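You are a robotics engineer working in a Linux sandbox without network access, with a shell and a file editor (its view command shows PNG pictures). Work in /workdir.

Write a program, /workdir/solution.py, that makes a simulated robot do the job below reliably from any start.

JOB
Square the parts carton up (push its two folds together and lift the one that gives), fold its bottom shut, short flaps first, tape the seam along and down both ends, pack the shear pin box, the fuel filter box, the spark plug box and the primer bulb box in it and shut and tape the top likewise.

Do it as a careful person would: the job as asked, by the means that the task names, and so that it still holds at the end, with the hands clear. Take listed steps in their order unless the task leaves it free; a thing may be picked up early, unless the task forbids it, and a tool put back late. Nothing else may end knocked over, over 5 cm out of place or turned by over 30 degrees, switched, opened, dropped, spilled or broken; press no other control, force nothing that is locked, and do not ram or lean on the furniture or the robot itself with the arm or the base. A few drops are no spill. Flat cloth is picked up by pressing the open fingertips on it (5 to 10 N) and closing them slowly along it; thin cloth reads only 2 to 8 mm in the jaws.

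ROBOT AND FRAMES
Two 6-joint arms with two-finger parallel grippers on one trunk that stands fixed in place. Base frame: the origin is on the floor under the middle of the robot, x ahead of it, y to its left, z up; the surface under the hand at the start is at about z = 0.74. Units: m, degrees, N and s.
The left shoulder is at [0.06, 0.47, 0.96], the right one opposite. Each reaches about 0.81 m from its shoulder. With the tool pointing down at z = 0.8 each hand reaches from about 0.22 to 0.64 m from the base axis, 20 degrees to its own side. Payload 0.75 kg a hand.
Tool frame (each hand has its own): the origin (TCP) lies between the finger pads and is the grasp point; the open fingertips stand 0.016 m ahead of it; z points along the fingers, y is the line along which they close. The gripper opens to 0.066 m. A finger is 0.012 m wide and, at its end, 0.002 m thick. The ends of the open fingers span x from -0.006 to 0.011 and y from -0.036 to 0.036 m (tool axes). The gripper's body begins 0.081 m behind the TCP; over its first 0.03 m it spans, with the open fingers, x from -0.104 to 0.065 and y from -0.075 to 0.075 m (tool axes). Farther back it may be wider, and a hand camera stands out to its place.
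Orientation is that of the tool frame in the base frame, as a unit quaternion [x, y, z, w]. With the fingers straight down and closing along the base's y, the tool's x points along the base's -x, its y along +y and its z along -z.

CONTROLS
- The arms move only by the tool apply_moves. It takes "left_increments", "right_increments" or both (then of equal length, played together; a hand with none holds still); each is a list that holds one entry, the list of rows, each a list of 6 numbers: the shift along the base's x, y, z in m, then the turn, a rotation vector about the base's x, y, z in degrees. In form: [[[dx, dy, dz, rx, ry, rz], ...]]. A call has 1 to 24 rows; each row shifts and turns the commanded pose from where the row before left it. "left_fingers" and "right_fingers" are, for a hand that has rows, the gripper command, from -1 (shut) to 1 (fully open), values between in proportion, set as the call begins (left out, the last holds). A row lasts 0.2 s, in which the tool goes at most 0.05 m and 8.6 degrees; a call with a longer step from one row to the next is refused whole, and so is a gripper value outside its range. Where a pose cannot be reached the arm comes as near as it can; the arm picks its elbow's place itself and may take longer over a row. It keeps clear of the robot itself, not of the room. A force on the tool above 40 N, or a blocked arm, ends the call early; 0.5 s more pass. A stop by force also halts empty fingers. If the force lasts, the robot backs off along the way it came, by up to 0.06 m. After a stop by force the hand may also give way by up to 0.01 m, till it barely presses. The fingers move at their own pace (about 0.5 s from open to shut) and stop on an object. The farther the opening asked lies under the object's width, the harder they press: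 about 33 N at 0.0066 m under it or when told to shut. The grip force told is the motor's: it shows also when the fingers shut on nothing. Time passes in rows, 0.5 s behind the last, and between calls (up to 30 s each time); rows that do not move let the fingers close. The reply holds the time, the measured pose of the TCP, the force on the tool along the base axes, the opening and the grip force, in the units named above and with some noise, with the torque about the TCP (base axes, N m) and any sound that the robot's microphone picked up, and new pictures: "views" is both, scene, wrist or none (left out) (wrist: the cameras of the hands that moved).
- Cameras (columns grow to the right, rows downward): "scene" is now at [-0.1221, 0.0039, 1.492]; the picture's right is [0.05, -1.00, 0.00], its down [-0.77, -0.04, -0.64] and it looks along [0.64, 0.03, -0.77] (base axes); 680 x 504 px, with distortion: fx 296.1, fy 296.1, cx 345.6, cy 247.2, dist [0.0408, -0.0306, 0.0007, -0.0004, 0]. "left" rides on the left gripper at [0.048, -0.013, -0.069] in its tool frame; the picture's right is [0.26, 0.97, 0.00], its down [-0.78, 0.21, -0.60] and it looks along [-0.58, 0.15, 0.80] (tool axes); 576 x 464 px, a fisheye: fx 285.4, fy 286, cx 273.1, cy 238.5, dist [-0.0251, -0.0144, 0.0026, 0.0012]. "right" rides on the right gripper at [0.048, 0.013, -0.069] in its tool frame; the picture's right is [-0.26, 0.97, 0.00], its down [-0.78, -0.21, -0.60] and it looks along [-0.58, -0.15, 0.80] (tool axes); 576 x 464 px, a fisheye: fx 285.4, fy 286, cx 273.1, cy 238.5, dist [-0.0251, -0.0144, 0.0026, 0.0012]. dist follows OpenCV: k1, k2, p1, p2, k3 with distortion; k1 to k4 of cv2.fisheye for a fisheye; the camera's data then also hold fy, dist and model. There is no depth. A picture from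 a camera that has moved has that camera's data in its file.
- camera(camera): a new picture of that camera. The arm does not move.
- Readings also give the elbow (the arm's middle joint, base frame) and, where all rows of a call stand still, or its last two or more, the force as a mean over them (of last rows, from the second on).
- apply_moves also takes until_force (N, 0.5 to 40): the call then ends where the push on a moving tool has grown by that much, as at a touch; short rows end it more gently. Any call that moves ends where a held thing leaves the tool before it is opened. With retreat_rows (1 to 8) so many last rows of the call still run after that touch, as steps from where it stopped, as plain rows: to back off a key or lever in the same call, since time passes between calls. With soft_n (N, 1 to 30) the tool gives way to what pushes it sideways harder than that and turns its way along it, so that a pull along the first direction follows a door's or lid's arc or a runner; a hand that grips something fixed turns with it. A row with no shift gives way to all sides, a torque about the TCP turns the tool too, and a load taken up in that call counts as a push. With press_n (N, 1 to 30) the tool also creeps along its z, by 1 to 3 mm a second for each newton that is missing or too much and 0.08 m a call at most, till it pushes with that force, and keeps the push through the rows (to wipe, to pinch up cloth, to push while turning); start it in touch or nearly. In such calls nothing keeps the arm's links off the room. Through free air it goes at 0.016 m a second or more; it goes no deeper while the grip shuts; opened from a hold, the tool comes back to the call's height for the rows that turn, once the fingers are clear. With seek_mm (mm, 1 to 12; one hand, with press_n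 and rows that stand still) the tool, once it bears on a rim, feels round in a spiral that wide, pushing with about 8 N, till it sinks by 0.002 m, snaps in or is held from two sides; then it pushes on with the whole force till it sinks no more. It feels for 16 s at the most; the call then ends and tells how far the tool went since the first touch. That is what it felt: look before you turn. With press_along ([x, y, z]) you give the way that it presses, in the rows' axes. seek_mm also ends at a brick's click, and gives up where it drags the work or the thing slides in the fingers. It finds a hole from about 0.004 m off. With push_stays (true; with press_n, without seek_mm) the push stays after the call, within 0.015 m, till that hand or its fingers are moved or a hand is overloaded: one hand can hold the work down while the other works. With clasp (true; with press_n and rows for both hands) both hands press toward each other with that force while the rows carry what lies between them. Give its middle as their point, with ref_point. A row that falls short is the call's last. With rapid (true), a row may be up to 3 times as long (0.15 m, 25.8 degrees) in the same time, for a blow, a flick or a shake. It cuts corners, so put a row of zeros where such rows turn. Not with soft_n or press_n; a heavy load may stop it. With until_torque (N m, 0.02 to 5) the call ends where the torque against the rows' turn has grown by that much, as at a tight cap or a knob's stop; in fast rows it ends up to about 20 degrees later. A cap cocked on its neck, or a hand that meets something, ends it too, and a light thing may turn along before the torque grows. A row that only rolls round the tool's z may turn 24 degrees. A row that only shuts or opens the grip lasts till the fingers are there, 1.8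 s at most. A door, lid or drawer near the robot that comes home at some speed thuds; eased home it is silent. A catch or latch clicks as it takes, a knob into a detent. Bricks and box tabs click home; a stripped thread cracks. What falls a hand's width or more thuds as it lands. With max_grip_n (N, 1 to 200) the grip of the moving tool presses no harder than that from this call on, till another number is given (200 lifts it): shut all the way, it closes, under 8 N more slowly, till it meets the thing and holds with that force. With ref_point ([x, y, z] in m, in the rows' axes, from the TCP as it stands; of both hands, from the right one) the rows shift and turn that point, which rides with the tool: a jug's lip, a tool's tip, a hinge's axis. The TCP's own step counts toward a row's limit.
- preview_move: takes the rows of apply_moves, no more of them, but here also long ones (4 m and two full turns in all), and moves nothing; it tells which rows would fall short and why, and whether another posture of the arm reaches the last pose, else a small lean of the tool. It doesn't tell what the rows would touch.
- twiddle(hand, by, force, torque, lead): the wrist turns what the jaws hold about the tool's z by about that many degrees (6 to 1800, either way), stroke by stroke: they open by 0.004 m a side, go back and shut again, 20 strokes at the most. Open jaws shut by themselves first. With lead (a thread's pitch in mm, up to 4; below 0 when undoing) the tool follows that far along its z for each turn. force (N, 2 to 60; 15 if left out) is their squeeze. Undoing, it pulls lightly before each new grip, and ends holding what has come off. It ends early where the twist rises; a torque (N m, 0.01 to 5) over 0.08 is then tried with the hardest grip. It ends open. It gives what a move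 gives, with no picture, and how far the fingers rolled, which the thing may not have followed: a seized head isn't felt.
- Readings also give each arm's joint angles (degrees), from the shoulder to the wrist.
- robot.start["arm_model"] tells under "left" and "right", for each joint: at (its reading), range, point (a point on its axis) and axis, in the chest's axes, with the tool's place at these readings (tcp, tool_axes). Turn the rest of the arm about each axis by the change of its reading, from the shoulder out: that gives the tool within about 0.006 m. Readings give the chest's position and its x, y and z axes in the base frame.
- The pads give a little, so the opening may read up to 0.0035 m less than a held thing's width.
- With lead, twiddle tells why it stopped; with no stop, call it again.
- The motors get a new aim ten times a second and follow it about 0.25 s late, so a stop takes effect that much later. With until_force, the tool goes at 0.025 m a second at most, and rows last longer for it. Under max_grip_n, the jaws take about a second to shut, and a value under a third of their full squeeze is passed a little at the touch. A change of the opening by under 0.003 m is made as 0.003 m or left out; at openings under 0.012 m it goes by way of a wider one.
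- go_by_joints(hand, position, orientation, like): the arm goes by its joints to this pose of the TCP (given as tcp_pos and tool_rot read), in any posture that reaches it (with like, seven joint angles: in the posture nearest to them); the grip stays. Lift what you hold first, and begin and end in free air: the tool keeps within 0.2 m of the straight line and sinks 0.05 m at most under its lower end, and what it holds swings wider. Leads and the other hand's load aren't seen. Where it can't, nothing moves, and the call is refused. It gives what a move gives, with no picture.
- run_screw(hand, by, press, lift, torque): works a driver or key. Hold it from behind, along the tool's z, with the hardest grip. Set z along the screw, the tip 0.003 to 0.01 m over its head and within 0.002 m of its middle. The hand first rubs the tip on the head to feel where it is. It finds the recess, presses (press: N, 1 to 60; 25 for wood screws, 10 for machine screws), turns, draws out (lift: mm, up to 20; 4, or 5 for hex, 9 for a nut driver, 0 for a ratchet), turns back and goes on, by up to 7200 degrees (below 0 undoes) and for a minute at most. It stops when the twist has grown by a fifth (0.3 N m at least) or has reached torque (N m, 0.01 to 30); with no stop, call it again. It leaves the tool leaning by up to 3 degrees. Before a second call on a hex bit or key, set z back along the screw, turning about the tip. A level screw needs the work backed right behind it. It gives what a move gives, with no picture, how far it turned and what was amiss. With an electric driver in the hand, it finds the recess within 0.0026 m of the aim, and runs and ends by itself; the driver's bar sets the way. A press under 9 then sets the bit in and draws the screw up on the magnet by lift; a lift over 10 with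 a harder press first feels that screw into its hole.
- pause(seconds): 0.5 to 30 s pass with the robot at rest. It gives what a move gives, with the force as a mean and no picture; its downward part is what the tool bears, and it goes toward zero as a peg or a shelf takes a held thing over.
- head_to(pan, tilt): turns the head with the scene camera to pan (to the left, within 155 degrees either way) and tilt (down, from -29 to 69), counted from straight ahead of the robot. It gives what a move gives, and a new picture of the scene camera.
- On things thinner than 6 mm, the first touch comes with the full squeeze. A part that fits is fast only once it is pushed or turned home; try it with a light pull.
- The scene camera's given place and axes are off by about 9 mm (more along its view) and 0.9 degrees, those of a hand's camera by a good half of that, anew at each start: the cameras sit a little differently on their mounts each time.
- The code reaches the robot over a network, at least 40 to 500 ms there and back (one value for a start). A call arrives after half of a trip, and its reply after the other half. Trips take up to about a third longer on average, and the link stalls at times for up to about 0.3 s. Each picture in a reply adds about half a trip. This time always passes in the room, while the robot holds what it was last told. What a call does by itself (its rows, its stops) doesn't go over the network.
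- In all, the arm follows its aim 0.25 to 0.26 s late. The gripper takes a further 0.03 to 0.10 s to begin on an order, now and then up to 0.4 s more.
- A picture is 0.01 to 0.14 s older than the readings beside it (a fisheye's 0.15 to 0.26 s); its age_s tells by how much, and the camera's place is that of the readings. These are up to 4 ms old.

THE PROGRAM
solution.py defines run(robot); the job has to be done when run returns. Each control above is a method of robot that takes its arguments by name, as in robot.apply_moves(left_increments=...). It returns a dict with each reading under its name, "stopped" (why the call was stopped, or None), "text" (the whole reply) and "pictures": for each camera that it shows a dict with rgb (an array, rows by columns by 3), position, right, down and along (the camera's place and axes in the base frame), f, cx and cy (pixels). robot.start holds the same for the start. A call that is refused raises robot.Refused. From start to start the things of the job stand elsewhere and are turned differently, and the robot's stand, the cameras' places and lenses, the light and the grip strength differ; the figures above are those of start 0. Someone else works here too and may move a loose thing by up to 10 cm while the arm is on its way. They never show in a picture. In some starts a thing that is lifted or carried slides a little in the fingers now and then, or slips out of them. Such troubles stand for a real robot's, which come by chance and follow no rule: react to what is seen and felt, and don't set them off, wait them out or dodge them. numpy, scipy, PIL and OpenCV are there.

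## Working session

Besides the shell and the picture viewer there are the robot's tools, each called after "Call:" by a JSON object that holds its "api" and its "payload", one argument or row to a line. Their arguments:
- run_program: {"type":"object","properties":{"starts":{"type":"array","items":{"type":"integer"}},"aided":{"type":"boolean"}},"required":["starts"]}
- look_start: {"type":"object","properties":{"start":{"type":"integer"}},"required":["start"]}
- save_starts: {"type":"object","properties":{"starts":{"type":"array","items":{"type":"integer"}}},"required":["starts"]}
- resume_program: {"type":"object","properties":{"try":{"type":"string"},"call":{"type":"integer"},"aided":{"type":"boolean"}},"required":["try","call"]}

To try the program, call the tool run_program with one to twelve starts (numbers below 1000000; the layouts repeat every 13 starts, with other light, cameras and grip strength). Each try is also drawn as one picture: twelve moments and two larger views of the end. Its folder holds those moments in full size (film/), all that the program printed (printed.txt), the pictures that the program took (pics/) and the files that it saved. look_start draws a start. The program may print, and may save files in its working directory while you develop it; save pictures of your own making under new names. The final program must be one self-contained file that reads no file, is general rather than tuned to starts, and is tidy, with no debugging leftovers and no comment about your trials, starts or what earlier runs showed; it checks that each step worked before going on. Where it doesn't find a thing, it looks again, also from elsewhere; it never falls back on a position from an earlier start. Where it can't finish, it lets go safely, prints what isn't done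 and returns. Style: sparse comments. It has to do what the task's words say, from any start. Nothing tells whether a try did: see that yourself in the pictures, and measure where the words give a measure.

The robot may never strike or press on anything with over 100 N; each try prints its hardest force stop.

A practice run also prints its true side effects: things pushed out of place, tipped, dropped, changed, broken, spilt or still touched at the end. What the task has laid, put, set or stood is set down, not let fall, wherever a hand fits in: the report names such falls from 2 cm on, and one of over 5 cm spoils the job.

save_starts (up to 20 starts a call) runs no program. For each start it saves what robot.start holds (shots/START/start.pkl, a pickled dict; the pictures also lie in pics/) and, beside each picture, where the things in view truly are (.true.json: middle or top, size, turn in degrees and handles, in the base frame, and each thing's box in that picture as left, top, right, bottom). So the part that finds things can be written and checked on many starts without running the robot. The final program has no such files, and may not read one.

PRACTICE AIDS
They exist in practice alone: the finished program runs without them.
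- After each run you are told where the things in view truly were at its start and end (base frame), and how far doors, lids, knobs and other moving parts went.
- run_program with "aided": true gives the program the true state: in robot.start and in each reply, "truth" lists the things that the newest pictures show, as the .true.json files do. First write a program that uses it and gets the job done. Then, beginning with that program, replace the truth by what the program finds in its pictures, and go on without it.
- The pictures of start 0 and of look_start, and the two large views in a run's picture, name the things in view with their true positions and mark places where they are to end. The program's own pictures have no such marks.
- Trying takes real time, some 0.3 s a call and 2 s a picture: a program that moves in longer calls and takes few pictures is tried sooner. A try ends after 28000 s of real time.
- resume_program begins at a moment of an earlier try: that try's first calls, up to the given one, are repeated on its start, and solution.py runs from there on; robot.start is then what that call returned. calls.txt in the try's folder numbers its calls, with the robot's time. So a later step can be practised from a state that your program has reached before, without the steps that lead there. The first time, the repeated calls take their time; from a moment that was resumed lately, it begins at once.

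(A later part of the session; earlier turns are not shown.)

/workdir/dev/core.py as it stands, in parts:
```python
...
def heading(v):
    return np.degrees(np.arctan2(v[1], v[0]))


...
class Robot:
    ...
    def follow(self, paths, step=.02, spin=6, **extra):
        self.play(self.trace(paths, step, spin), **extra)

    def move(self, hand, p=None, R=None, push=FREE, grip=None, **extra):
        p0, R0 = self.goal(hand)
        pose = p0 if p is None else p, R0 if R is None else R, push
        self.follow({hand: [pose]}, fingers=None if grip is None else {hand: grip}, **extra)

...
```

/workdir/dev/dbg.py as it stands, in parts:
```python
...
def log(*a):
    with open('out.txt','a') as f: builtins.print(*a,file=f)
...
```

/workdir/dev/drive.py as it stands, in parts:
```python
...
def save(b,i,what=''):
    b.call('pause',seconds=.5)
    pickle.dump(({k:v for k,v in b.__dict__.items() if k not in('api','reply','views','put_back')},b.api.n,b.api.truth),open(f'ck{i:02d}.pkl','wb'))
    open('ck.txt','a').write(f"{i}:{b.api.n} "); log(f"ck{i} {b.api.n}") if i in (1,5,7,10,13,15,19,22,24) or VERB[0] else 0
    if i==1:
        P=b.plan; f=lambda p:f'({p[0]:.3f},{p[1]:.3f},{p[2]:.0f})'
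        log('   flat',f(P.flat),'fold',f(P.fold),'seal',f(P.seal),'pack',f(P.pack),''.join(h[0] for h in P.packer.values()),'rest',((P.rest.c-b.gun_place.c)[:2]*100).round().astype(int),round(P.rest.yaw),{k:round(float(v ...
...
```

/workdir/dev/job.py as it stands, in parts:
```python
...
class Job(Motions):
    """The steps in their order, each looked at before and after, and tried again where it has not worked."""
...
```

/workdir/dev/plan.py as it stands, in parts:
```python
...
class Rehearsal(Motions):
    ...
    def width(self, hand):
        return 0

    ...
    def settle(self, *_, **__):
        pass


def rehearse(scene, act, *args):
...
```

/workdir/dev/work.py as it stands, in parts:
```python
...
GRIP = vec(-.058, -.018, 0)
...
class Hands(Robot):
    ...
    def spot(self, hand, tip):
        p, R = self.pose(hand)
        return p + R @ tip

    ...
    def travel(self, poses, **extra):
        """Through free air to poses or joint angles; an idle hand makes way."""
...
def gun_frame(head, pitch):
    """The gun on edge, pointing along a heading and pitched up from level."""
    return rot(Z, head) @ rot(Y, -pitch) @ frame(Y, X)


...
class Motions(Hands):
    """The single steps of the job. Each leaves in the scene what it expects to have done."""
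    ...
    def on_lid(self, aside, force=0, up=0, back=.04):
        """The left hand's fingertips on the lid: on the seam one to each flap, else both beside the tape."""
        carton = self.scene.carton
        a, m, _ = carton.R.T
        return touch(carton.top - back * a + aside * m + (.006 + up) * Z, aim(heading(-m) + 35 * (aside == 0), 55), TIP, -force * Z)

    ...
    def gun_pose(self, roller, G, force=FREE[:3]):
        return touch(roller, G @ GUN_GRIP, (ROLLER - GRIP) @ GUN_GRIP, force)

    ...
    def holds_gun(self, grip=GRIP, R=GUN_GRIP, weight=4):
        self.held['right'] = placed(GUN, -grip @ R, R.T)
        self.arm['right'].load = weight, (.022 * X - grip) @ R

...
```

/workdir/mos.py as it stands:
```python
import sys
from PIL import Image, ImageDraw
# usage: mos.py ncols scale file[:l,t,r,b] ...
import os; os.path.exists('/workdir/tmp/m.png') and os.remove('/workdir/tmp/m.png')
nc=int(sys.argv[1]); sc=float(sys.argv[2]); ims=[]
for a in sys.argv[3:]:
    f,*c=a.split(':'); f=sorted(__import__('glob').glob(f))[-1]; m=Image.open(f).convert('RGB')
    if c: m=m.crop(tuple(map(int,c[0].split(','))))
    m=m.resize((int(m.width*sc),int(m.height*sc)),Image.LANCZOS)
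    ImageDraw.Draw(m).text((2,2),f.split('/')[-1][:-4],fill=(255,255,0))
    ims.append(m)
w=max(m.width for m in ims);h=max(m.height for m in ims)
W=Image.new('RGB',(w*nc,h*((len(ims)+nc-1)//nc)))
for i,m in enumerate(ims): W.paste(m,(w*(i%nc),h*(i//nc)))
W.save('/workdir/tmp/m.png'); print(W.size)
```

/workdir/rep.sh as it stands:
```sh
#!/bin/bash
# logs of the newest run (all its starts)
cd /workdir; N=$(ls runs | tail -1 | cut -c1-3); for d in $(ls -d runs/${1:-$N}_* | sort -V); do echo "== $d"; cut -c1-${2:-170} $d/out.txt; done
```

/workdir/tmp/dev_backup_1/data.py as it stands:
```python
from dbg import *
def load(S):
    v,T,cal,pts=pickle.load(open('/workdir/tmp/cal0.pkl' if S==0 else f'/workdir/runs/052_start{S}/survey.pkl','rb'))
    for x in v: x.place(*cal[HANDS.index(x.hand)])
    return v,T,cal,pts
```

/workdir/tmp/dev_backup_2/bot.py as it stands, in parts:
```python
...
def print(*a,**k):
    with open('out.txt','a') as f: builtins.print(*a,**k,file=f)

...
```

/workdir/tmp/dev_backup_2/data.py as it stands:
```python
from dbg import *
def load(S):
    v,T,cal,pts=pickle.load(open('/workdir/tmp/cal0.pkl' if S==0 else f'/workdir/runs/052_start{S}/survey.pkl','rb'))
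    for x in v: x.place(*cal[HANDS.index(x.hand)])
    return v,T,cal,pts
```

Call:
{"api": "run_program", "payload": {
  "starts": [1,2,3,5],
  "aided": true
}}

```text
start 1: the program ran to its end; ended at 2197 s after 1062 calls; force stops 0; side effects: none; picture: runs/088_start1/film.png
truly, at the start (base frame, m): shear pin box middle [0.346, -0.28, 0.752], turned 173.0 degrees; parts carton inside top [0.376, 0.022, 0.813], turned -88.0 degrees; fuel filter box middle [0.414, 0.189, 0.758], turned -82.0 degrees; spark plug box middle [0.344, 0.232, 0.753], turned -99.0 degrees; primer bulb box middle [0.454, -0.253, 0.756], turned -66.0 degrees; parts carton back bottom flap middle [0.339, -0.119, 0.751], turned to 0.0 degrees (shut 90.0, open 0.0); parts carton back wall middle [0.423, -0.116, 0.751], turned to 178.0 degrees (shut 90.0, open 0.0); parts carton left bottom flap middle [0.337, 0.051, 0.748], turned to 0.0 degrees (shut 90.0, open 0.0); parts carton front bottom flap middle [0.335, 0.021, 0.742], turned to 0.0 degrees (shut 90.0, open 0.0); parts carton back top flap middle [0.507, -0.113, 0.751], turned to 0.0 degrees (shut 90.0, open 0.0); parts carton left wall middle [0.417, 0.054, 0.748], turned to 2.0 degrees (shut 90.0, open 0.0); parts carton left top flap middle [0.497, 0.057, 0.748], turned to 0.0 degrees (shut 90.0, open 0.0); parts carton front top flap middle [0.502, 0.027, 0.742], turned to 0.0 degrees (shut 90.0, open 0.0)
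truly, at the end (base frame, m): parts carton middle [0.4, 0.017, 0.79], turned -23.0 degrees; parts carton back top flap middle [0.363, -0.085, 0.838], turned to 90.4 degrees (shut 90.0, open 0.0); parts carton back wall middle [0.349, -0.118, 0.79], turned to 92.7 degrees (shut 90.0, open 0.0); parts carton left top flap middle [0.314, -0.023, 0.83], turned to 96.5 degrees (shut 90.0, open 0.0); red tape gun middle [0.518, -0.458, 0.769], turned 17.0 degrees; parts carton front top flap middle [0.386, -0.016, 0.838], turned to 90.5 degrees (shut 90.0, open 0.0); parts carton left wall middle [0.281, -0.011, 0.79], turned to 87.3 degrees (shut 90.0, open 0.0)
truly, parts that move: parts carton back bottom flap turns from 90 (shut) to 0 (open) degrees: 0 at the start, -14.8 to 90.5 on the way, 90 at the end; parts carton back wall turns from 90 (shut) to 0 (open) degrees: 178 at the start, 45 to 178 on the way, 92.7 at the end; parts carton left bottom flap turns from 90 (shut) to 0 (open) degrees: 0 at the start, 0 to 160.9 on the way, 89.9 at the end; parts carton front bottom flap turns from 90 (shut) to 0 (open) degrees: 0 at the start, 0 to 90.5 on the way, 90 at the end; parts carton back top flap turns from 90 (shut) to 0 (open) degrees: 0 at the start, -96 to 90.6 on the way, 90.4 at the end; parts carton left wall turns from 90 (shut) to 0 (open) degrees: 2 at the start, 2 to 135 on the way, 87.3 at the end; parts carton left top flap turns from 90 (shut) to 0 (open) degrees: 0 at the start, -1.4 to 162.5 on the way, 96.5 at the end; parts carton front top flap turns from 90 (shut) to 0 (open) degrees: 0 at the start, -96.8 to 90.5 on the way, 90.5 at the end

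start 2: the program ran to its end; ended at 1537 s after 823 calls; force stops 0; side effects: none; picture: runs/088_start2/film.png
truly, at the start (base frame, m): shear pin box middle [0.355, -0.462, 0.752], turned -180.0 degrees; parts carton inside top [0.462, -0.174, 0.813], turned -104.0 degrees; fuel filter box middle [0.492, 0.124, 0.758], turned -10.0 degrees; spark plug box middle [0.495, -0.006, 0.753], turned -27.0 degrees; primer bulb box middle [0.494, -0.49, 0.756], turned 180.0 degrees; parts carton back wall middle [0.468, -0.32, 0.751], turned to 178.0 degrees (shut 90.0, open 0.0); parts carton back bottom flap middle [0.387, -0.3, 0.751], turned to 0.0 degrees (shut 90.0, open 0.0); parts carton back top flap middle [0.55, -0.341, 0.751], turned to 0.0 degrees (shut 90.0, open 0.0); parts carton front bottom flap middle [0.422, -0.164, 0.742], turned to 0.0 degrees (shut 90.0, open 0.0); parts carton left bottom flap middle [0.433, -0.136, 0.748], turned to 0.0 degrees (shut 90.0, open 0.0); parts carton left wall middle [0.51, -0.156, 0.748], turned to 2.0 degrees (shut 90.0, open 0.0); parts carton front top flap middle [0.584, -0.206, 0.742], turned to 0.0 degrees (shut 90.0, open 0.0); parts carton left top flap middle [0.588, -0.175, 0.748], turned to 0.0 degrees (shut 90.0, open 0.0); red tape gun middle [0.527, -0.642, 0.769], turned 14.0 degrees; leaflet middle [0.735, -0.143, 0.873], turned -100.0 degrees
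truly, at the end (base frame, m): parts carton middle [0.413, 0.012, 0.79], turned -19.0 degrees; parts carton back top flap middle [0.382, -0.092, 0.838], turned to 90.5 degrees (shut 90.0, open 0.0); parts carton back wall middle [0.37, -0.126, 0.79], turned to 92.2 degrees (shut 90.0, open 0.0); parts carton left top flap middle [0.33, -0.034, 0.83], turned to 97.3 degrees (shut 90.0, open 0.0); parts carton front top flap middle [0.401, -0.022, 0.838], turned to 90.6 degrees (shut 90.0, open 0.0); parts carton left wall middle [0.296, -0.023, 0.79], turned to 87.8 degrees (shut 90.0, open 0.0)
truly, parts that move: parts carton back wall turns from 90 (shut) to 0 (open) degrees: 178 at the start, 45 to 178 on the way, 92.2 at the end; parts carton back bottom flap turns from 90 (shut) to 0 (open) degrees: 0 at the start, -12.7 to 90.6 on the way, 90.3 at the end; parts carton back top flap turns from 90 (shut) to 0 (open) degrees: 0 at the start, -94.2 to 90.6 on the way, 90.5 at the end; parts carton front bottom flap turns from 90 (shut) to 0 (open) degrees: 0 at the start, 0 to 90.5 on the way, 90 at the end; parts carton left bottom flap turns from 90 (shut) to 0 (open) degrees: 0 at the start, 0 to 161.5 on the way, 89.9 at the end; parts carton left wall turns from 90 (shut) to 0 (open) degrees: 2 at the start, 2 to 135 on the way, 87.8 at the end; parts carton front top flap turns from 90 (shut) to 0 (open) degrees: 0 at the start, -99.8 to 90.6 on the way, 90.6 at the end; parts carton left top flap turns from 90 (shut) to 0 (open) degrees: 0 at the start, -1.7 to 162.9 on the way, 97.3 at the end

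start 3: the program ran to its end; ended at 425 s after 242 calls; force stops 0; side effects: none; picture: runs/088_start3/film.png
truly, at the start (base frame, m): shear pin box middle [0.591, -0.161, 0.752], turned -71.0 degrees; parts carton inside top [0.491, 0.099, 0.813], turned 75.0 degrees; fuel filter box middle [0.273, 0.28, 0.758], turned -36.0 degrees; spark plug box middle [0.247, 0.132, 0.753], turned -24.0 degrees; primer bulb box middle [0.655, 0.09, 0.756], turned 6.0 degrees; parts carton back top flap middle [0.405, 0.267, 0.751], turned to 0.0 degrees (shut 90.0, open 0.0); parts carton back wall middle [0.486, 0.245, 0.751], turned to 178.0 degrees (shut 90.0, open 0.0); parts carton front top flap middle [0.369, 0.132, 0.742], turned to 0.0 degrees (shut 90.0, open 0.0); parts carton back bottom flap middle [0.567, 0.224, 0.751], turned to 0.0 degrees (shut 90.0, open 0.0); parts carton left top flap middle [0.365, 0.101, 0.748], turned to 0.0 degrees (shut 90.0, open 0.0); parts carton left wall middle [0.442, 0.081, 0.748], turned to 2.0 degrees (shut 90.0, open 0.0); parts carton left bottom flap middle [0.519, 0.06, 0.748], turned to 0.0 degrees (shut 90.0, open 0.0); leaflet middle [0.7, 0.438, 0.873], turned -31.0 degrees
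truly, at the end (base frame, m): parts carton middle [0.45, 0.11, 0.742], turned 75.0 degrees; shear pin box middle [0.323, 0.375, 0.752], turned 160.0 degrees; parts carton inside top [0.491, 0.099, 0.813], turned 75.0 degrees; fuel filter box middle [0.273, 0.28, 0.758], turned -36.0 degrees; spark plug box middle [0.325, 0.488, 0.753], turned 144.0 degrees; primer bulb box middle [0.655, 0.09, 0.756], turned 6.0 degrees; parts carton back bottom flap middle [0.567, 0.224, 0.751], turned to 0.0 degrees (shut 90.0, open 0.0); parts carton back wall middle [0.486, 0.245, 0.751], turned to 178.0 degrees (shut 90.0, open 0.0); parts carton left bottom flap middle [0.519, 0.06, 0.748], turned to 0.0 degrees (shut 90.0, open 0.0); parts carton front bottom flap middle [0.531, 0.088, 0.742], turned to 0.0 degrees (shut 90.0, open 0.0); parts carton back top flap middle [0.405, 0.267, 0.751], turned to 0.0 degrees (shut 90.0, open 0.0); parts carton left wall middle [0.442, 0.081, 0.748], turned to 2.0 degrees (shut 90.0, open 0.0); parts carton front top flap middle [0.369, 0.132, 0.742], turned to 0.0 degrees (shut 90.0, open 0.0); parts carton left top flap middle [0.365, 0.101, 0.748], turned to 0.0 degrees (shut 90.0, open 0.0); leaflet middle [0.7, 0.438, 0.873], turned -31.0 degrees; red tape gun middle [0.782, -0.186, 0.769], turned 38.0 degrees
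truly, parts that move: parts carton back top flap turns from 90 (shut) to 0 (open) degrees: 0 at the start, 0 to 0 on the way, 0 at the end; parts carton back wall turns from 90 (shut) to 0 (open) degrees: 178 at the start, 178 to 178 on the way, 178 at the end; parts carton front top flap turns from 90 (shut) to 0 (open) degrees: 0 at the start, 0 to 0 on the way, 0 at the end; parts carton back bottom flap turns from 90 (shut) to 0 (open) degrees: 0 at the start, 0 to 0 on the way, 0 at the end; parts carton left top flap turns from 90 (shut) to 0 (open) degrees: 0 at the start, 0 to 0 on the way, 0 at the end; parts carton left wall turns from 90 (shut) to 0 (open) degrees: 2 at the start, 2 to 2 on the way, 2 at the end; parts carton left bottom flap turns from 90 (shut) to 0 (open) degrees: 0 at the start, 0 to 0 on the way, 0 at the end; parts carton front bottom flap turns from 90 (shut) to 0 (open) degrees: 0 at the start, 0 to 0 on the way, 0 at the end

start 5: the program ran to its end; ended at 1292 s after 621 calls; force stops 0; side effects: none; picture: runs/088_start5/film.png
truly, at the start (base frame, m): parts carton middle [0.328, -0.05, 0.742], turned -83.0 degrees; shear pin box middle [0.329, -0.326, 0.752], turned 30.0 degrees; parts carton inside top [0.286, -0.055, 0.813], turned -83.0 degrees; fuel filter box middle [0.552, 0.014, 0.758], turned 143.0 degrees; spark plug box middle [0.337, 0.166, 0.753], turned -57.0 degrees; primer bulb box middle [0.56, -0.271, 0.756], turned 113.0 degrees; parts carton right top flap middle [0.428, -0.209, 0.744], turned to -0.0 degrees (shut 90.0, open 0.0); parts carton left wall middle [0.324, -0.02, 0.748], turned to 2.0 degrees (shut 90.0, open 0.0); parts carton right wall middle [0.348,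 -0.219, 0.744], turned to 2.0 degrees (shut 90.0, open 0.0); parts carton left top flap middle [0.404, -0.011, 0.748], turned to 0.0 degrees (shut 90.0, open 0.0); red tape gun middle [0.456, -0.523, 0.769], turned 17.0 degrees; parts carton back top flap middle [0.428, -0.179, 0.751], turned to 0.0 degrees (shut 90.0, open 0.0); parts carton back wall middle [0.345, -0.189, 0.751], turned to 178.0 degrees (shut 90.0, open 0.0); parts carton front top flap middle [0.411, -0.04, 0.742], turned to 0.0 degrees (shut 90.0, open 0.0); parts carton left bottom flap middle [0.245, -0.03, 0.748], turned to 0.0 degrees (shut 90.0, open 0.0); parts carton right bottom flap middle [0.269, -0.229, 0.744], turned to -0.0 degrees (shut 90.0, open 0.0)
truly, at the end (base frame, m): parts carton middle [0.41, 0.022, 0.859], turned 158.0 degrees; shear pin box middle [0.516, -0.362, 0.752], turned 13.0 degrees; parts carton inside top [0.384, -0.045, 0.901], turned 158.0 degrees; fuel filter box middle [0.565, 0.293, 0.758], turned 161.0 degrees; spark plug box middle [0.311, 0.293, 0.753], turned -35.0 degrees; primer bulb box middle [0.595, -0.282, 0.756], turned 18.0 degrees; parts carton right bottom flap middle [0.323, -0.021, 0.899], turned to 96.2 degrees (shut 90.0, open 0.0); parts carton right wall middle [0.29, -0.008, 0.859], turned to 90.5 degrees (shut 90.0, open 0.0); parts carton front bottom flap middle [0.397, -0.011, 0.907], turned to 90.7 degrees (shut 90.0, open 0.0); parts carton back bottom flap middle [0.372, -0.079, 0.907], turned to 90.7 degrees (shut 90.0, open 0.0); parts carton right top flap middle [0.29, -0.008, 0.779], turned to 0.9 degrees (shut 90.0, open 0.0); parts carton back wall middle [0.359, -0.112, 0.859], turned to 89.5 degrees (shut 90.0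, open 0.0); parts carton front top flap middle [0.41, 0.021, 0.775], turned to 1.7 degrees (shut 90.0, open 0.0); parts carton back top flap middle [0.359, -0.112, 0.775], turned to 0.7 degrees (shut 90.0, open 0.0)
truly, parts that move: parts carton right top flap turns from 90 (shut) to 0 (open) degrees: -0 at the start, -0 to 1.2 on the way, 0.9 at the end; parts carton left wall turns from 90 (shut) to 0 (open) degrees: 2 at the start, 2 to 135 on the way, 90.5 at the end; parts carton right wall turns from 90 (shut) to 0 (open) degrees: 2 at the start, 2 to 135 on the way, 90.5 at the end; parts carton left top flap turns from 90 (shut) to 0 (open) degrees: 0 at the start, -1.4 to 0 on the way, -1.1 at the end; parts carton back top flap turns from 90 (shut) to 0 (open) degrees: 0 at the start, -1 to 3.1 on the way, 0.7 at the end; parts carton back wall turns from 90 (shut) to 0 (open) degrees: 178 at the start, 45 to 178 on the way, 89.5 at the end; parts carton front top flap turns from 90 (shut) to 0 (open) degrees: 0 at the start, 0 to 3.6 on the way, 1.7 at the end; parts carton left bottom flap turns from 90 (shut) to 0 (open) degrees: 0 at the start, 0 to 162 on the way, 96.8 at the end
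```

```bash
cd /workdir; ./rep.sh 088 190 | grep -v "held thing left the tool; the commanded pose is now the measured one$\|let_go:191<fold_short"
```

```text
== runs/088_start1
ck1 46
   flat (0.435,-0.030,-90) fold (0.390,0.000,-90) seal (0.395,-0.050,-22) pack (0.385,0.000,0) rrll rest [0 0] -27 {'table': 1.7}
   [141] held prime (array([-4.,  0.,  0.]), 0)
ck5 151
ck7 185
   [228] fit sta (392,-9,-92.7) a48 s0 l0 r0 d(2,-9,-1.9) q0.96 | a47 s0/-0 l0/-5
ck10 242
      [252] fold_short:367<persist:34 |l q44,28,88,13,54,-141 e-2,1,-3 F-4,1,-1 w18.5 |r q44,28,87,13,56,-144 e-1,-1,-3 F-5,-4,-2 w19.2 
   [265] fit sta (393,14,-88.8) a90 s58 l-1 r3 d(-1,16,-0.3) q0.97 | a87 s97/96 l1/-4
  !! call 322 heard: snap, rip
  !! call 341 heard: snap
   [356] fit sta (402,-44,-24.9) a90 s58 l90 r90 d(2,-3,-3.5) q0.95 | a87 s96/96 l90/90
   [363] taped False ...........#####.. ################.. 1.00 rsrrrrrrrrrrs
   > [363] not yet: it does not come out right
  !! call 419 heard: snap
   [441] taped True ###############... ################.. 1.00 rrrrrrrrrrrs
ck13 442
ck15 470
   [508] in shear True [ 7. -1.] 7 -1 9
      [522] put_in:282<persist:34 |l q21,34,76,-6,71,4 e-1,-1,-1 F-5,1,-1 w19.2 
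   [538] in fuel  False [134. 292.] 0 62 0
   [569] in fuel  True [-3.  0.] 7 -1 8
   [602] in spark True [-1.  1.] 42 -1 7
   [639] in prime True [ 9. -1.] 7 0 9
ck19 640
   [678] fit sit (399,-58,-22.1) a90 s91 l-51 r-49 d(-0,-8,-0.8) q0.97 | a87 s97/95 l-50/-49
  !! call 715 heard: snap, rip, rip
  !! call 730 heard: rip, snap, rip
  !! call 734 heard: snap
   [756] taped True ################## ################## 1.00 rsrrrrrrrrrrrrrrrsrrrs
   > [756] not yet: it does not come out right
  !! call 795 heard: snap, rip, rip
  !! call 809 heard: rip, snap, rip
  !! call 813 heard: snap
   [835] taped True ################## ################## 1.00 rsrrrrrrrrrrrrrsrrrs
   > [835] not yet: it does not come out right
      [863] take_gun:475<take_gun:248 |r q4,8,124,-3,22,-116 e2,-1,-86 F1,0,0 w0.0 
      [895] take_gun:475<take_gun:248 |r q10,14,129,-54,16,-76 e0,-2,-129 F-1,-1,1 w0.0 
   [950] fit sit (375,-50,-22.6) a90 s91 l90 r90 d(-26,11,-2.5) q0.97 | a87 s97/95 l90/90
   [957] taped True ################## ################## 1.00 
   > [957] not yet: the roller is caught
  !! call 1014 heard: rip, snap, rip
  !! call 1018 heard: snap
   [1040] taped True ################## ################## 1.00 rrrrrrrrrrrrrsrrrs
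ck22 1041
ck24 1062
== runs/088_start2
ck1 46
   flat (0.435,-0.030,-90) fold (0.390,0.000,-90) seal (0.395,-0.050,-22) pack (0.385,0.020,0) llll rest [0 0] -51 {'leaflet': 0.9, 'table': 1.8}
   > [76] not yet: it does not come out right
   > [188] not yet: it does not come out right
ck5 214
   [248] fit lyi (462,-142,-99.8) a0 s0 l0 r0 d(2,0,4.3) q0.98 | a2 s0/-0 l0/0
   > [248] not yet: it does not come out right
ck7 260
   [304] fit sta (398,4,-92.1) a47 s0 l0 r0 d(8,4,-1.4) q0.97 | a46 s-0/-0 l1/-3
ck10 320
   [336] fit sta (393,-2,-89.2) a90 s78 l-1 r-0 d(-1,1,0.6) q0.98 | a88 s96/96 l0/-3
  !! call 414 heard: snap
   [436] taped True ################.. ################.. 1.00 rrrrrrrrrrrrrrs
ck13 437
ck15 464
   [495] in shear True [ 9. -4.] 7 0 9
   [517] held fuel  (array([4., 0., 2.]), 0)
   [530] in fuel  True [ 3. -4.] 8 0 12
   [566] in spark True [ 1. -3.] 42 0 12
   [586] held prime (array([ 4.,  0., -1.]), 0)
   [600] fit sit (389,18,-1.3) a90 s0 l-52 r-50 d(4,-5,-3.3) q0.98 | a88 s-1/1 l-51/-48
   [600] in prime True [ 6. -6.] 7 0 0
ck19 601
   [639] fit sit (392,-58,-19.6) a90 s85 l-54 r-50 d(-2,-10,1.9) q0.97 | a88 s97/97 l-51/-48
  !! call 677 heard: snap, rip, rip
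  !! call 691 heard: rip, snap, rip
  !! call 695 heard: snap
   [717] taped True ################## ################## 1.00 rsrrrrrrrrrrrrrrsrrrs
   > [717] not yet: it does not come out right
  !! call 775 heard: rip, snap, rip
  !! call 779 heard: snap
   [801] taped True ################## ################## 1.00 rrrrrrrrrrrrrsrrrs
ck22 802
ck24 823
== runs/088_start3
ck1 46
   flat (0.450,-0.030,-90) fold (0.390,0.020,-90) seal (0.410,-0.010,-22) pack (0.385,0.020,0) llll rest [-10  -6] -10 {'table': 2.0}
   > [73] not yet: it does not come out right
   > [162] not yet: the left hand does not reach [0.649 0.092 0.77 ]
   > [182] not yet: the left hand does not reach [0.65  0.092 0.77 ]
   > [202] not yet: the left hand does not reach [0.649 0.093 0.77 ]
   > [222] not yet: the left hand does not reach [0.65  0.093 0.77 ]
   > [241] not yet: the left hand does not reach [0.65  0.093 0.77 ]
FAILED laying the primer bulb box aside | the left hand does not reach [0.65  0.093 0.77 ] | persist:41 < ensure:45 < park:200 < go:97 < run:74
[242] at l [539 206 978] e[ 1 -1  2] F[ 6 -3  1] w66 | r [546 -72 951] e[0 0 0] F[-6 -4 -3] w66
== runs/088_start5
ck1 46
   flat (0.450,-0.030,-90) fold (0.390,0.000,-90) seal (0.380,-0.050,-22) pack (0.385,0.000,0) rrll rest [0 0] -48 {'platform': 0.3, 'table': 2.1}
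ck5 152
   [183] fit lyi (389,-79,-79.3) a0 s0 l0 r0 d(-6,-5,2.3) q0.96 | a2 s0/0 l0/0
   > [183] not yet: it does not come out right
ck7 195
ck10 256
   [272] fit sta (392,1,-90.8) a90 s80 l3 r0 d(1,-0,0.3) q0.98 | a88 s97/96 l0/-1
  !! call 329 heard: snap, rip
  !! call 348 heard: snap
   [370] taped False ..........#####... ##................ 0.98 rsrrrrrrrrrs
   > [370] not yet: it does not come out right
   [385] fit sta (382,-45,-19.7) a90 s80 l90 r90 d(-1,3,3.2) q0.97 | a91 s97/97 l91/91
  !! call 429 heard: snap
   [451] taped False ..........######.. #################. 0.98 rrrrrrrrrrrs
   > [451] not yet: it does not come out right
  !! call 515 heard: snap
   [537] taped False ..........#####... #################. 0.98 rrrrrrrrrrrs
   > [537] not yet: it does not come out right
  !! call 598 heard: snap
   [620] taped False ..........#####... #################. 0.98 rrrrrrrrrrs
   > [620] not yet: it does not come out right
FAILED shutting and taping the bottom | it does not come out right | persist:41 < seal:263 < go:97 < run:74
[621] at l [ 311  331 1058] e[-1  1 -3] F[-2  1 -4] w66 | r [230  25 961] e[-1 -2  3] F[1 9 2] w66
```

```bash
cd /workdir; python3 mos.py 4 0.8 runs/088_start5/walls*.png runs/088_start1/walls363.png runs/088_start1/walls441.png runs/088_start1/walls756.png runs/088_start2/walls717.png; grep "\[32[0-9]\]\|\[33[0-1]\]" runs/088_start5/trace.txt | cut -c1-130; grep "\[40[3-9]\]\|\[41[0-3]\]" runs/088_start5/trace.txt | cut -c1-130
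```

```text
(1368, 272)
[320] tape:525<shut_and_tape:258 |r q34,17,80,34,41,-58 e-1,1,0 F2,1,-4 w21.9 
[321] settle:352<tape:526 |r q34,17,80,34,41,-59 e0,1,0 F4,3,-3 w21.9 
[322] meet_wall:516<tape:528 |r q35,16,83,33,39,-58 e0,0,-3 F6,2,-3 w21.9 
[323] meet_wall:516<tape:528 |r q35,15,83,33,39,-58 e2,0,-4 F6,0,-5 w21.9 
[324] meet_wall:516<tape:528 |r q36,15,84,33,39,-58 e2,-1,-4 F7,2,-4 w21.9 
[325] meet_wall:516<tape:528 |r q36,14,85,33,38,-58 e2,-2,-4 F10,3,-3 w22.0 
[326] meet_wall:516<tape:528 |r q37,14,85,32,38,-57 e3,-3,-4 F11,5,-2 w22.2 
[327] meet_wall:516<tape:528 |r q37,13,86,32,37,-57 e2,-3,-5 F8,1,-5 w22.6 rip
[328] tape:530<shut_and_tape:258 |r q38,12,75,25,47,-46 e1,0,-3 F0,0,-7 w21.9 
[329] along_lid:508<tape:533 |r q39,11,78,26,46,-47 e-4,-1,-2 F1,1,4 w21.9 snap, rip
[330] along_lid:508<tape:533 |r q39,11,78,26,46,-47 e-3,-1,0 F2,2,4 w21.9 
[331] along_lid:508<tape:536 |r q38,12,77,32,51,-43 e-6,0,-2 F2,0,3 w21.9 rip
[403] meet_wall:516<tape:528 |r q35,16,82,33,40,-57 e0,0,0 F6,2,-3 w21.9 
[404] meet_wall:516<tape:528 |r q35,15,82,33,39,-57 e1,0,-1 F8,3,-2 w21.9 
[405] meet_wall:516<tape:528 |r q36,15,83,33,39,-57 e2,-1,-1 F3,-3,-7 w21.9 
[406] meet_wall:516<tape:528 |r q36,15,83,32,39,-57 e2,-1,-1 F12,5,-1 w22.0 
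[407] meet_wall:516<tape:528 |r q37,14,84,32,38,-57 e1,-1,-2 F2,-2,-8 w22.4 
[408] meet_wall:516<tape:528 |r q37,14,85,32,38,-56 e3,-2,-3 F13,5,-1 w22.6 
[409] tape:530<shut_and_tape:258 |r q39,12,75,25,48,-45 e1,0,0 F4,4,-3 w21.9 
[410] along_lid:508<tape:533 |r q39,11,77,25,47,-46 e-5,0,-1 F1,-1,1 w21.9 rip
[411] along_lid:508<tape:533 |r q39,11,77,25,47,-46 e-5,0,0 F0,1,2 w21.9 
[412] along_lid:508<tape:536 |r q38,12,76,32,52,-43 e-7,0,-2 F1,0,1 w21.9 rip
[413] along_lid:508<tape:536 |r q38,12,76,32,52,-43 e-3,-1,-1 F-4,-2,-1 w21.9 
```

View /workdir/tmp/m.png

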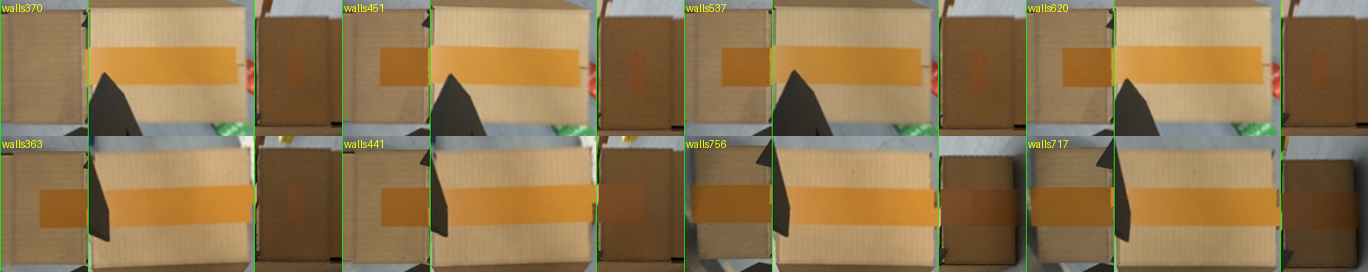

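```bash
cd /workdir
cat runs/088_start5/ck.txt; echo; for s in 088_start1 088_start2 088_start5 087_start0 087_start4 087_start8; do echo $s; grep -B3 "tape:53[0-9]<shut.*\|tape:529" runs/$s/trace.txt | grep "meet_wall\|tape:5[23]" | awk '{print $1,$(NF-2),$(NF-1),$NF}' | head -4 | tr '\n' ';'; echo; done
cd dev; cat > /tmp/t.py <<'EOF'
from data import *
import work,plan
from plan import *
for S in (0,5,3,6,9):
    sc=pickle.load(open(f'../tmp/scene{S}.pkl','rb')); P=pickle.load(open(f'../tmp/plan{S}.pkl','rb'))
    for t in (40,50,55,60,65):
        work.GUN_GRIP=aim(0,t,180); Motions.holds_gun.__defaults__=(GRIP,work.GUN_GRIP,4)
        f=lambda r:{k:round(float(v),1) for k,v in r.strain.items() if v>.2}
        builtins.print(S,t,np.round(P.seal,2),f(rehearse(P.bare,sealing,*P.seal)),f(rehearse(P.bare,lifting,P.rest)))
EOF
PYTHONPATH=. python3 /tmp/t.py
```

```text
1:46 2:72 3:99 4:123 5:152 6:170 7:195 8:223 9:241 10:256 11:273 12:288 
088_start1
[318] e-1,0,-2 F9,5,-2 w21.7;[319] e0,-1,-3 F-4,-3,-9 w21.7;[320] F12,5,-1 w21.7 rip;[321] e1,0,1 F7,5,0 w21.7;
088_start2
[392] e3,-4,-5 F5,-2,-7 w21.7;[393] e5,-4,-5 F9,0,-4 w21.7;[394] e5,-5,-4 F7,0,-6 w22.0;[395] rip, rip, rip;
088_start5
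[325] e2,-2,-4 F10,3,-3 w22.0;[326] e3,-3,-4 F11,5,-2 w22.2;[327] F8,1,-5 w22.6 rip;[328] e1,0,-3 F0,0,-7 w21.9;
087_start0
[309] e-1,0,-1 F-3,-1,-8 w21.6;[310] e0,0,0 F4,3,-3 w21.6;[311] F8,4,-2 w21.6 rip;[312] e0,1,1 F4,3,-2 w21.6;
087_start4
[350] e2,1,-5 F6,2,-4 w21.7;[351] e3,0,-3 F6,0,-5 w21.7;[352] F5,0,-6 w21.7 rip;[353] F8,5,0 w21.7 rip;
087_start8
[319] e2,-3,-2 F9,3,-3 w21.7;[320] e2,-3,-2 F3,-2,-7 w21.8;[321] F12,5,-1 w21.8 rip;[322] w21.7 rip, rip;Traceback (most recent call last):
  File "/tmp/t.py", line 1, in <module>
    from data import *
  File "/workdir/dev/data.py", line 1, in <module>
    from dbg import *
  File "/workdir/dev/dbg.py", line 2, in <module>
    from core import *
  File "/workdir/dev/core.py", line 1, in <module>
    import cv2
ModuleNotFoundError: No module named 'cv2'
```

```bash
cd /workdir/dev; PYTHONPATH=.:$PYTHONPATH python3 /tmp/t.py; grep "grip_gun" ../runs/088_start[125]/trace.txt ../runs/087_start[048]/trace.txt | grep -v w6[56] | awk '{print $1,$(NF-1),$NF}' | head -20; grep -h "_gripper_force" -r ../runs/088_start5/calls.txt | head -2; sed -n 318,322p ../runs/088_start5/calls.txt | cut -c1-200
```

```text
0 40 [  0.39  -0.05 -22.  ] {} {}
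0 50 [  0.39  -0.05 -22.  ] {} {'table': 1.1}
0 55 [  0.39  -0.05 -22.  ] {} {'table': 3.2}
0 60 [  0.39  -0.05 -22.  ] {'load': 0.3} {'table': 5.4}
0 65 [  0.39  -0.05 -22.  ] {'load': 0.3, 'reach': 30.0} {'platform': 0.3, 'table': 7.5}
5 40 [  0.38  -0.05 -22.  ] {'table': 0.7} {}
5 50 [  0.38  -0.05 -22.  ] {'table': 0.7} {'table': 1.8}
5 55 [  0.38  -0.05 -22.  ] {'table': 0.7} {'table': 4.0}
5 60 [  0.38  -0.05 -22.  ] {'table': 0.7} {'table': 6.1}
5 65 [  0.38  -0.05 -22.  ] {'table': 0.7, 'stretch': 0.3, 'load': 0.2} {'table': 8.2}
3 40 [  0.41  -0.01 -22.  ] {'table': 0.5, 'load': 0.2} {}
3 50 [  0.41  -0.01 -22.  ] {'table': 0.5, 'load': 0.7} {'table': 0.8}
3 55 [  0.41  -0.01 -22.  ] {'table': 0.5, 'load': 0.7, 'reach': 30.0} {'table': 2.6, 'load': 0.3}
3 60 [  0.41  -0.01 -22.  ] {'table': 0.5, 'load': 1.0, 'reach': 30.0} {'table': 3.8, 'load': 0.4}
3 65 [  0.41  -0.01 -22.  ] {'table': 0.5, 'stretch': 0.8, 'load': 1.4, 'reach': 30.0} {'table': 4.1, 'load': 0.6}
6 40 [  0.41   0.01 -22.  ] {'leaflet': 0.5, 'edge': 1.1, 'table': 0.5, 'load': 0.5} {}
6 50 [  0.41   0.01 -22.  ] {'leaflet': 0.5, 'edge': 1.1, 'table': 0.5, 'stretch': 0.8, 'load': 1.2} {'load': 0.4}
6 55 [  0.41   0.01 -22.  ] {'leaflet': 0.5, 'edge': 1.1, 'table': 0.5, 'load': 1.1, 'reach': 30.0} {'load': 0.5}
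6 60 [  0.41   0.01 -22.  ] {'leaflet': 0.5, 'edge': 1.1, 'table': 0.5, 'stretch': 0.4, 'load': 1.4, 'reach': 30.0} {'load': 0.6}
6 65 [  0.41   0.01 -22.  ] {'leaflet': 0.5, 'edge': 1.1, 'table': 0.5, 'reach': 30.0} {'load': 0.9}
9 40 [  0.36  -0.01 -22.  ] {'leaflet': 0.4, 'table': 0.2} {}
9 50 [  0.36  -0.01 -22.  ] {'leaflet': 0.4, 'table': 0.2, 'load': 0.4} {'table': 1.3}
9 55 [  0.36  -0.01 -22.  ] {'leaflet': 0.4, 'table': 0.2, 'load': 0.6} {'table': 3.5}
9 60 [  0.36  -0.01 -22.  ] {'leaflet': 0.4, 'table': 0.2, 'stretch': 0.2, 'load': 0.8} {'table': 5.7}
9 65 [  0.36  -0.01 -22.  ] {'leaflet': 0.4, 'table': 0.2, 'load': 1.1, 'reach': 30.0} {'table': 7.8}
../runs/088_start1/trace.txt:[162] F-4,0,-2 w21.7
../runs/088_start1/trace.txt:[310] F2,1,-3 w22.0
../runs/088_start1/trace.txt:[388] F1,-1,-1 w21.7
../runs/088_start1/trace.txt:[703] F1,3,-2 w22.0
../runs/088_start1/trace.txt:[779] F-1,0,0 w21.7
../runs/088_start1/trace.txt:[862] F1,0,1 w21.7
../runs/088_start1/trace.txt:[881] F-1,-1,-1 w21.7
../runs/088_start1/trace.txt:[894] F0,1,-1 w21.7
../runs/088_start1/trace.txt:[914] F-3,-1,1 w21.7
../runs/088_start1/trace.txt:[985] F1,0,-1 w21.7
../runs/088_start1/trace.txt:[1053] F-1,-1,0 w21.7
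../runs/088_start2/trace.txt:[226] F1,-1,3 w21.7
../runs/088_start2/trace.txt:[379] F-1,-1,1 w21.7
../runs/088_start2/trace.txt:[665] F2,0,-2 w21.7
../runs/088_start2/trace.txt:[745] F2,2,0 w21.7
../runs/088_start2/trace.txt:[814] F-1,1,-2 w21.7
../runs/088_start5/trace.txt:[163] F-4,3,1 w21.9
../runs/088_start5/trace.txt:[314] F2,2,-2 w21.9
../runs/088_start5/trace.txt:[395] F-2,-2,1 w21.9
../runs/088_start5/trace.txt:[479] F-3,0,0 w21.9
318 595.3 s apply_moves
319 599.2 s apply_moves
320 601.1 s apply_moves
321 602.5 s apply_moves
322 604.2 s apply_moves
```

```bash
cd /workdir/dev; cat > x3.py <<'EOF'
from drive import *
import drive
def probe(self):
    drive.save(self,90); log('ck90',self.api.n)
    carton,h,r=self.scene.carton,'right',.0125
    a,top,end=carton.R[:,0],carton.top+.002*Z,LONG+r
    def pose(s,z,pitch,along=0,up=0): return self.gun_pose(top+s*a+z*Z,gun_frame(heading(-a),pitch),along*a+up*Z)
    def roll(*stops):
        n=len(self.heard); self.follow({h:[pose(*s) for s in stops]},step=.006,spin=3)
        g=((self.spot(h,(ROLLER-GRIP)@GUN_GRIP)-top)@carton.R)[::2]*1e3
        return f"{g[0]:.0f},{g[1]:.0f} w{self.width(h)*1e3:.1f}"+''.join(w[0].upper() for l in self.heard[n:] for w in l[7:].split(', '))
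    self.move('left',*self.on_lid(0,15))
    log('grip',self.reply['right_gripper_force'])
    self.travel({h:pose(end+.02,.02,-100)},hold=0)
    for pitch in (-100,-110):
      for D in (.016,.022,.028,.036,.044):
        self.move(h,*pose(end+.014,-.046,pitch)); self.settle(h)
        o=[roll((end-d,-.046,pitch,-2.5)) for d in (D-.008,D)]
        o+=['|']+[roll((end-D,z,pitch,-3,1.5)) for z in (-.038,-.03,-.022,-.014,-.008)]
        log(pitch,D,'  '.join(o))
        roll((end+.02,-.008,pitch),(end+.03,.04,pitch),(end+.05,.07,pitch),(end+.02,.02,pitch))
    raise KeyError('probe done')
Job.tape=probe
EOF
echo '{"run":"088","step":12,"stop":13,"pre":"import x3"}' > cfg.json
```

```text
(no output)
```

Call:
{"api": "resume_program", "payload": {
  "try": "088_start5",
  "call": 288,
  "aided": true
}}

```text
start 5: the program ran to its end; ended at 853 s after 158 calls; force stops 0; side effects: parcel back bottom is still touched; parcel front bottom is still touched; parcel gun is still touched; picture: runs/089_start5/film.png
truly, at the start (base frame, m): parts carton middle [0.328, -0.05, 0.742], turned -83.0 degrees; shear pin box middle [0.329, -0.326, 0.752], turned 30.0 degrees; parts carton inside top [0.286, -0.055, 0.813], turned -83.0 degrees; fuel filter box middle [0.552, 0.014, 0.758], turned 143.0 degrees; spark plug box middle [0.337, 0.166, 0.753], turned -57.0 degrees; primer bulb box middle [0.56, -0.271, 0.756], turned 113.0 degrees; parts carton right top flap middle [0.428, -0.209, 0.744], turned to -0.0 degrees (shut 90.0, open 0.0); parts carton left wall middle [0.324, -0.02, 0.748], turned to 2.0 degrees (shut 90.0, open 0.0); parts carton right wall middle [0.348, -0.219, 0.744], turned to 2.0 degrees (shut 90.0, open 0.0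); parts carton left top flap middle [0.404, -0.011, 0.748], turned to 0.0 degrees (shut 90.0, open 0.0); red tape gun middle [0.456, -0.523, 0.769], turned 17.0 degrees; parts carton back top flap middle [0.428, -0.179, 0.751], turned to 0.0 degrees (shut 90.0, open 0.0); parts carton back wall middle [0.345, -0.189, 0.751], turned to 178.0 degrees (shut 90.0, open 0.0); parts carton front top flap middle [0.411, -0.04, 0.742], turned to 0.0 degrees (shut 90.0, open 0.0); parts carton left bottom flap middle [0.245, -0.03, 0.748], turned to 0.0 degrees (shut 90.0, open 0.0); parts carton right bottom flap middle [0.269, -0.229, 0.744], turned to -0.0 degrees (shut 90.0, open 0.0)
truly, at the end (base frame, m): parts carton middle [0.393, 0.032, 0.859], turned 163.0 degrees; shear pin box middle [0.516, -0.362, 0.752], turned 13.0 degrees; parts carton inside top [0.371, -0.036, 0.901], turned 163.0 degrees; fuel filter box middle [0.565, 0.293, 0.758], turned 161.0 degrees; spark plug box middle [0.311, 0.293, 0.753], turned -35.0 degrees; primer bulb box middle [0.595, -0.282, 0.756], turned 18.0 degrees; parts carton right bottom flap middle [0.309, -0.016, 0.9], turned to 95.4 degrees (shut 90.0, open 0.0); parts carton front bottom flap middle [0.382, -0.002, 0.907], turned to 90.7 degrees (shut 90.0, open 0.0); parts carton back bottom flap middle [0.362, -0.071, 0.907], turned to 90.7 degrees (shut 90.0, open 0.0); parts carton right wall middle [0.275, -0.006, 0.859], turned to 90.6 degrees (shut 90.0, open 0.0); red tape gun middle [0.522, -0.089, 1.056], turned -7.0 degrees; parts carton left bottom flap middle [0.435, -0.057, 0.899], turned to 96.8 degrees (shut 90.0, open 0.0); parts carton back wall middle [0.351, -0.105, 0.859], turned to 89.4 degrees (shut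 90.0, open 0.0); parts carton left wall middle [0.469, -0.067, 0.859], turned to 90.6 degrees (shut 90.0, open 0.0); parts carton right top flap middle [0.275, -0.006, 0.779], turned to 1.0 degrees (shut 90.0, open 0.0); parts carton front top flap middle [0.393, 0.032, 0.775], turned to 0.1 degrees (shut 90.0, open 0.0)
truly, parts that move: parts carton right top flap turns from 90 (shut) to 0 (open) degrees: -0 at the start, -0 to 1.2 on the way, 1 at the end; parts carton left wall turns from 90 (shut) to 0 (open) degrees: 2 at the start, 2 to 135 on the way, 90.6 at the end; parts carton right wall turns from 90 (shut) to 0 (open) degrees: 2 at the start, 2 to 135 on the way, 90.6 at the end; parts carton left top flap turns from 90 (shut) to 0 (open) degrees: 0 at the start, -1.4 to 0 on the way, -1.2 at the end; parts carton back top flap turns from 90 (shut) to 0 (open) degrees: 0 at the start, -0.4 to 4.3 on the way, 2.1 at the end; parts carton back wall turns from 90 (shut) to 0 (open) degrees: 178 at the start, 45 to 178 on the way, 89.4 at the end; parts carton front top flap turns from 90 (shut) to 0 (open) degrees: 0 at the start, -0.4 to 2.9 on the way, 0.1 at the end; parts carton left bottom flap turns from 90 (shut) to 0 (open) degrees: 0 at the start, 0 to 162 on the way, 96.8 at the end
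```

```bash
cd /workdir; ./rep.sh "" 220 | grep -v "!! call"
```

```text
== runs/089_start5
ck90 319
grip 22.7
-100 0.016 112,-49 w21.9  107,-49 w22.0  |  105,-39 w22.2  104,-30 w22.2  103,-24 w22.4  102,-16 w22.4  102,-8 w22.4
-100 0.022 110,-50 w21.9  102,-51 w22.4  |  99,-43 w22.6  99,-35 w22.8  99,-26 w22.8  98,-18 w22.8  98,-11 w22.8
-100 0.028 103,-47 w22.2  98,-48 w22.8  |  96,-40 w23.0  95,-32 w23.2  94,-24 w23.2  94,-15 w23.2  94,-10 w23.2
-100 0.036 96,-46 w23.0  95,-47 w23.2  |  89,-38 w23.4R  88,-31 w23.6  89,-22 w23.6  89,-13 w23.6R  88,-7 w23.6
-100 0.044 92,-49 w23.2  85,-49 w23.2  |  83,-41 w23.4  81,-32 w23.6R  80,-25 w23.6  79,-18 w23.6  80,-12 w23.6R
-110 0.016 107,-46 w21.9  105,-45 w21.9  |  101,-36 w21.9  100,-28 w21.9  99,-21 w21.9  99,-12 w21.9  99,-8 w21.9
-110 0.022 106,-50 w21.9  102,-50 w22.0  |  98,-40 w22.0  96,-32 w22.0  94,-26 w22.0  94,-18 w22.0  94,-12 w22.0
-110 0.028 104,-50 w21.9  99,-49 w22.2  |  94,-38 w22.2  92,-32 w22.2  91,-27 w22.2  91,-17 w22.2  91,-12 w22.2
-110 0.036 98,-50 w22.2  90,-47 w22.8  |  88,-39 w22.8  85,-31 w22.8  84,-25 w22.8  84,-16 w22.8  83,-10 w22.8
-110 0.044 88,-50 w22.6  84,-48 w23.0  |  82,-40 w23.0  78,-32 w23.0  78,-25 w23.0R  78,-17 w23.0  78,-11 w22.8
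FAILED shutting and taping the bottom | 'probe done' | probe:22 < shut_and_tape:258 < persist:34 < seal:263 < go:97 < run:74
[446] at l [339 -15 927] e[-3  2  2] F[ 0  1 15] w66 | r [ 477  -81 1124] e[ 3  0 -6] F[ 4  3 -4] w22
```

```bash
cd /workdir; f(){ grep "\[\($2\)\]" runs/$1/trace.txt | awk '{printf "%s %s %s %s %s %s; ", $1,substr($2,1,13),$5,$7,$8,$9}'; echo; echo; }; f 088_start5 "33[5-9]\|34[0-9]"; f 088_start5 "41[7-9]\|42[0-9]"; f 088_start1 "32[8-9]\|33[0-9]\|34[01]"; f 088_start2 "40[2-9]\|41[0-4]"
```

```text
[335] along_lid:508 e-4,-2,-1 w21.9 rip, rip; [336] tape:542<shut e57,-23,46 w22.4 rip, rip; [337] tape:542<shut e-2,-3,-5 w22.8 rip ; [338] tape:544<shut e-3,-1,4 w22.0 rip ; [339] meet_wall:516 e4,-2,0 w22.0  ; [340] meet_wall:516 e1,-1,0 w22.0  ; [341] meet_wall:516 e-1,-1,0 w22.0  ; [342] meet_wall:516 e-2,0,-1 w22.2  ; [343] meet_wall:516 e-1,-1,0 w23.0  ; [344] tape:548<shut e-3,-1,1 w23.4  ; [345] tape:549<shut e-3,-1,1 w23.8  ; [346] tape:553<shut e1,-2,-2 w24.1  ; [347] tape:553<shut e2,-3,0 w24.1  ; [348] tape:553<shut e1,-2,1 w24.1 snap ; [349] tape:554<shut e-2,-1,-3 w23.0  ; 

[417] tape:542<shut e58,-21,48 w22.0 rip, rip; [418] tape:542<shut e-1,0,-2 w22.4 rip ; [419] tape:544<shut e-3,0,7 w21.9 rip ; [420] meet_wall:516 e3,-1,4 w21.9  ; [421] meet_wall:516 e0,0,3 w21.9  ; [422] meet_wall:516 e-1,0,3 w22.0  ; [423] meet_wall:516 e-2,1,3 w22.2  ; [424] meet_wall:516 e-2,1,3 w23.0  ; [425] tape:548<shut e-3,0,6 w23.4 rip ; [426] tape:549<shut e-4,1,6 w23.6  ; [427] tape:553<shut e-1,-1,0 w23.9  ; [428] tape:553<shut e1,0,1 w23.9  ; [429] tape:553<shut e1,0,1 w23.9 snap ; 

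[328] along_lid:508 e-4,-1,0 w21.7 rip, rip; [329] tape:542<shut e59,-23,49 w21.7 rip ; [330] tape:542<shut e0,-2,-2 w22.0  ; [331] tape:544<shut e0,0,6 w21.7 rip ; [332] meet_wall:516 e4,-1,3 w21.7  ; [333] meet_wall:516 e1,0,2 w21.7  ; [334] meet_wall:516 e0,1,3 w22.0  ; [335] meet_wall:516 e-1,0,3 w22.0  ; [336] meet_wall:516 e0,0,3 w22.7 rip ; [337] tape:548<shut e-1,-1,5 w23.1 rip ; [338] tape:549<shut e-3,1,5 w23.4  ; [339] tape:553<shut e0,-1,1 w23.4  ; [340] tape:553<shut e2,0,2 w23.4  ; [341] tape:553<shut e2,0,1 w23.4 snap ; 

[402] along_lid:508 e-5,-2,0 w21.7 rip, rip; [403] tape:542<shut e57,-28,48 w21.7 rip ; [404] tape:542<shut e-1,-2,-1 w21.7 rip, rip; [405] tape:544<shut e-3,-1,8 w21.7 rip ; [406] meet_wall:516 e-3,-1,5 w21.7  ; [407] meet_wall:516 e-4,0,5 w21.7 rip ; [408] meet_wall:516 e-5,0,5 w22.0  ; [409] meet_wall:516 e-6,1,6 w22.4  ; [410] tape:548<shut e-6,0,8 w22.8 rip ; [411] tape:549<shut e-7,2,8 w23.2  ; [412] tape:553<shut e-4,-1,3 w23.2  ; [413] tape:553<shut e-3,0,4 w23.2  ; [414] tape:553<shut e-2,0,4 w23.2 snap ; 
```

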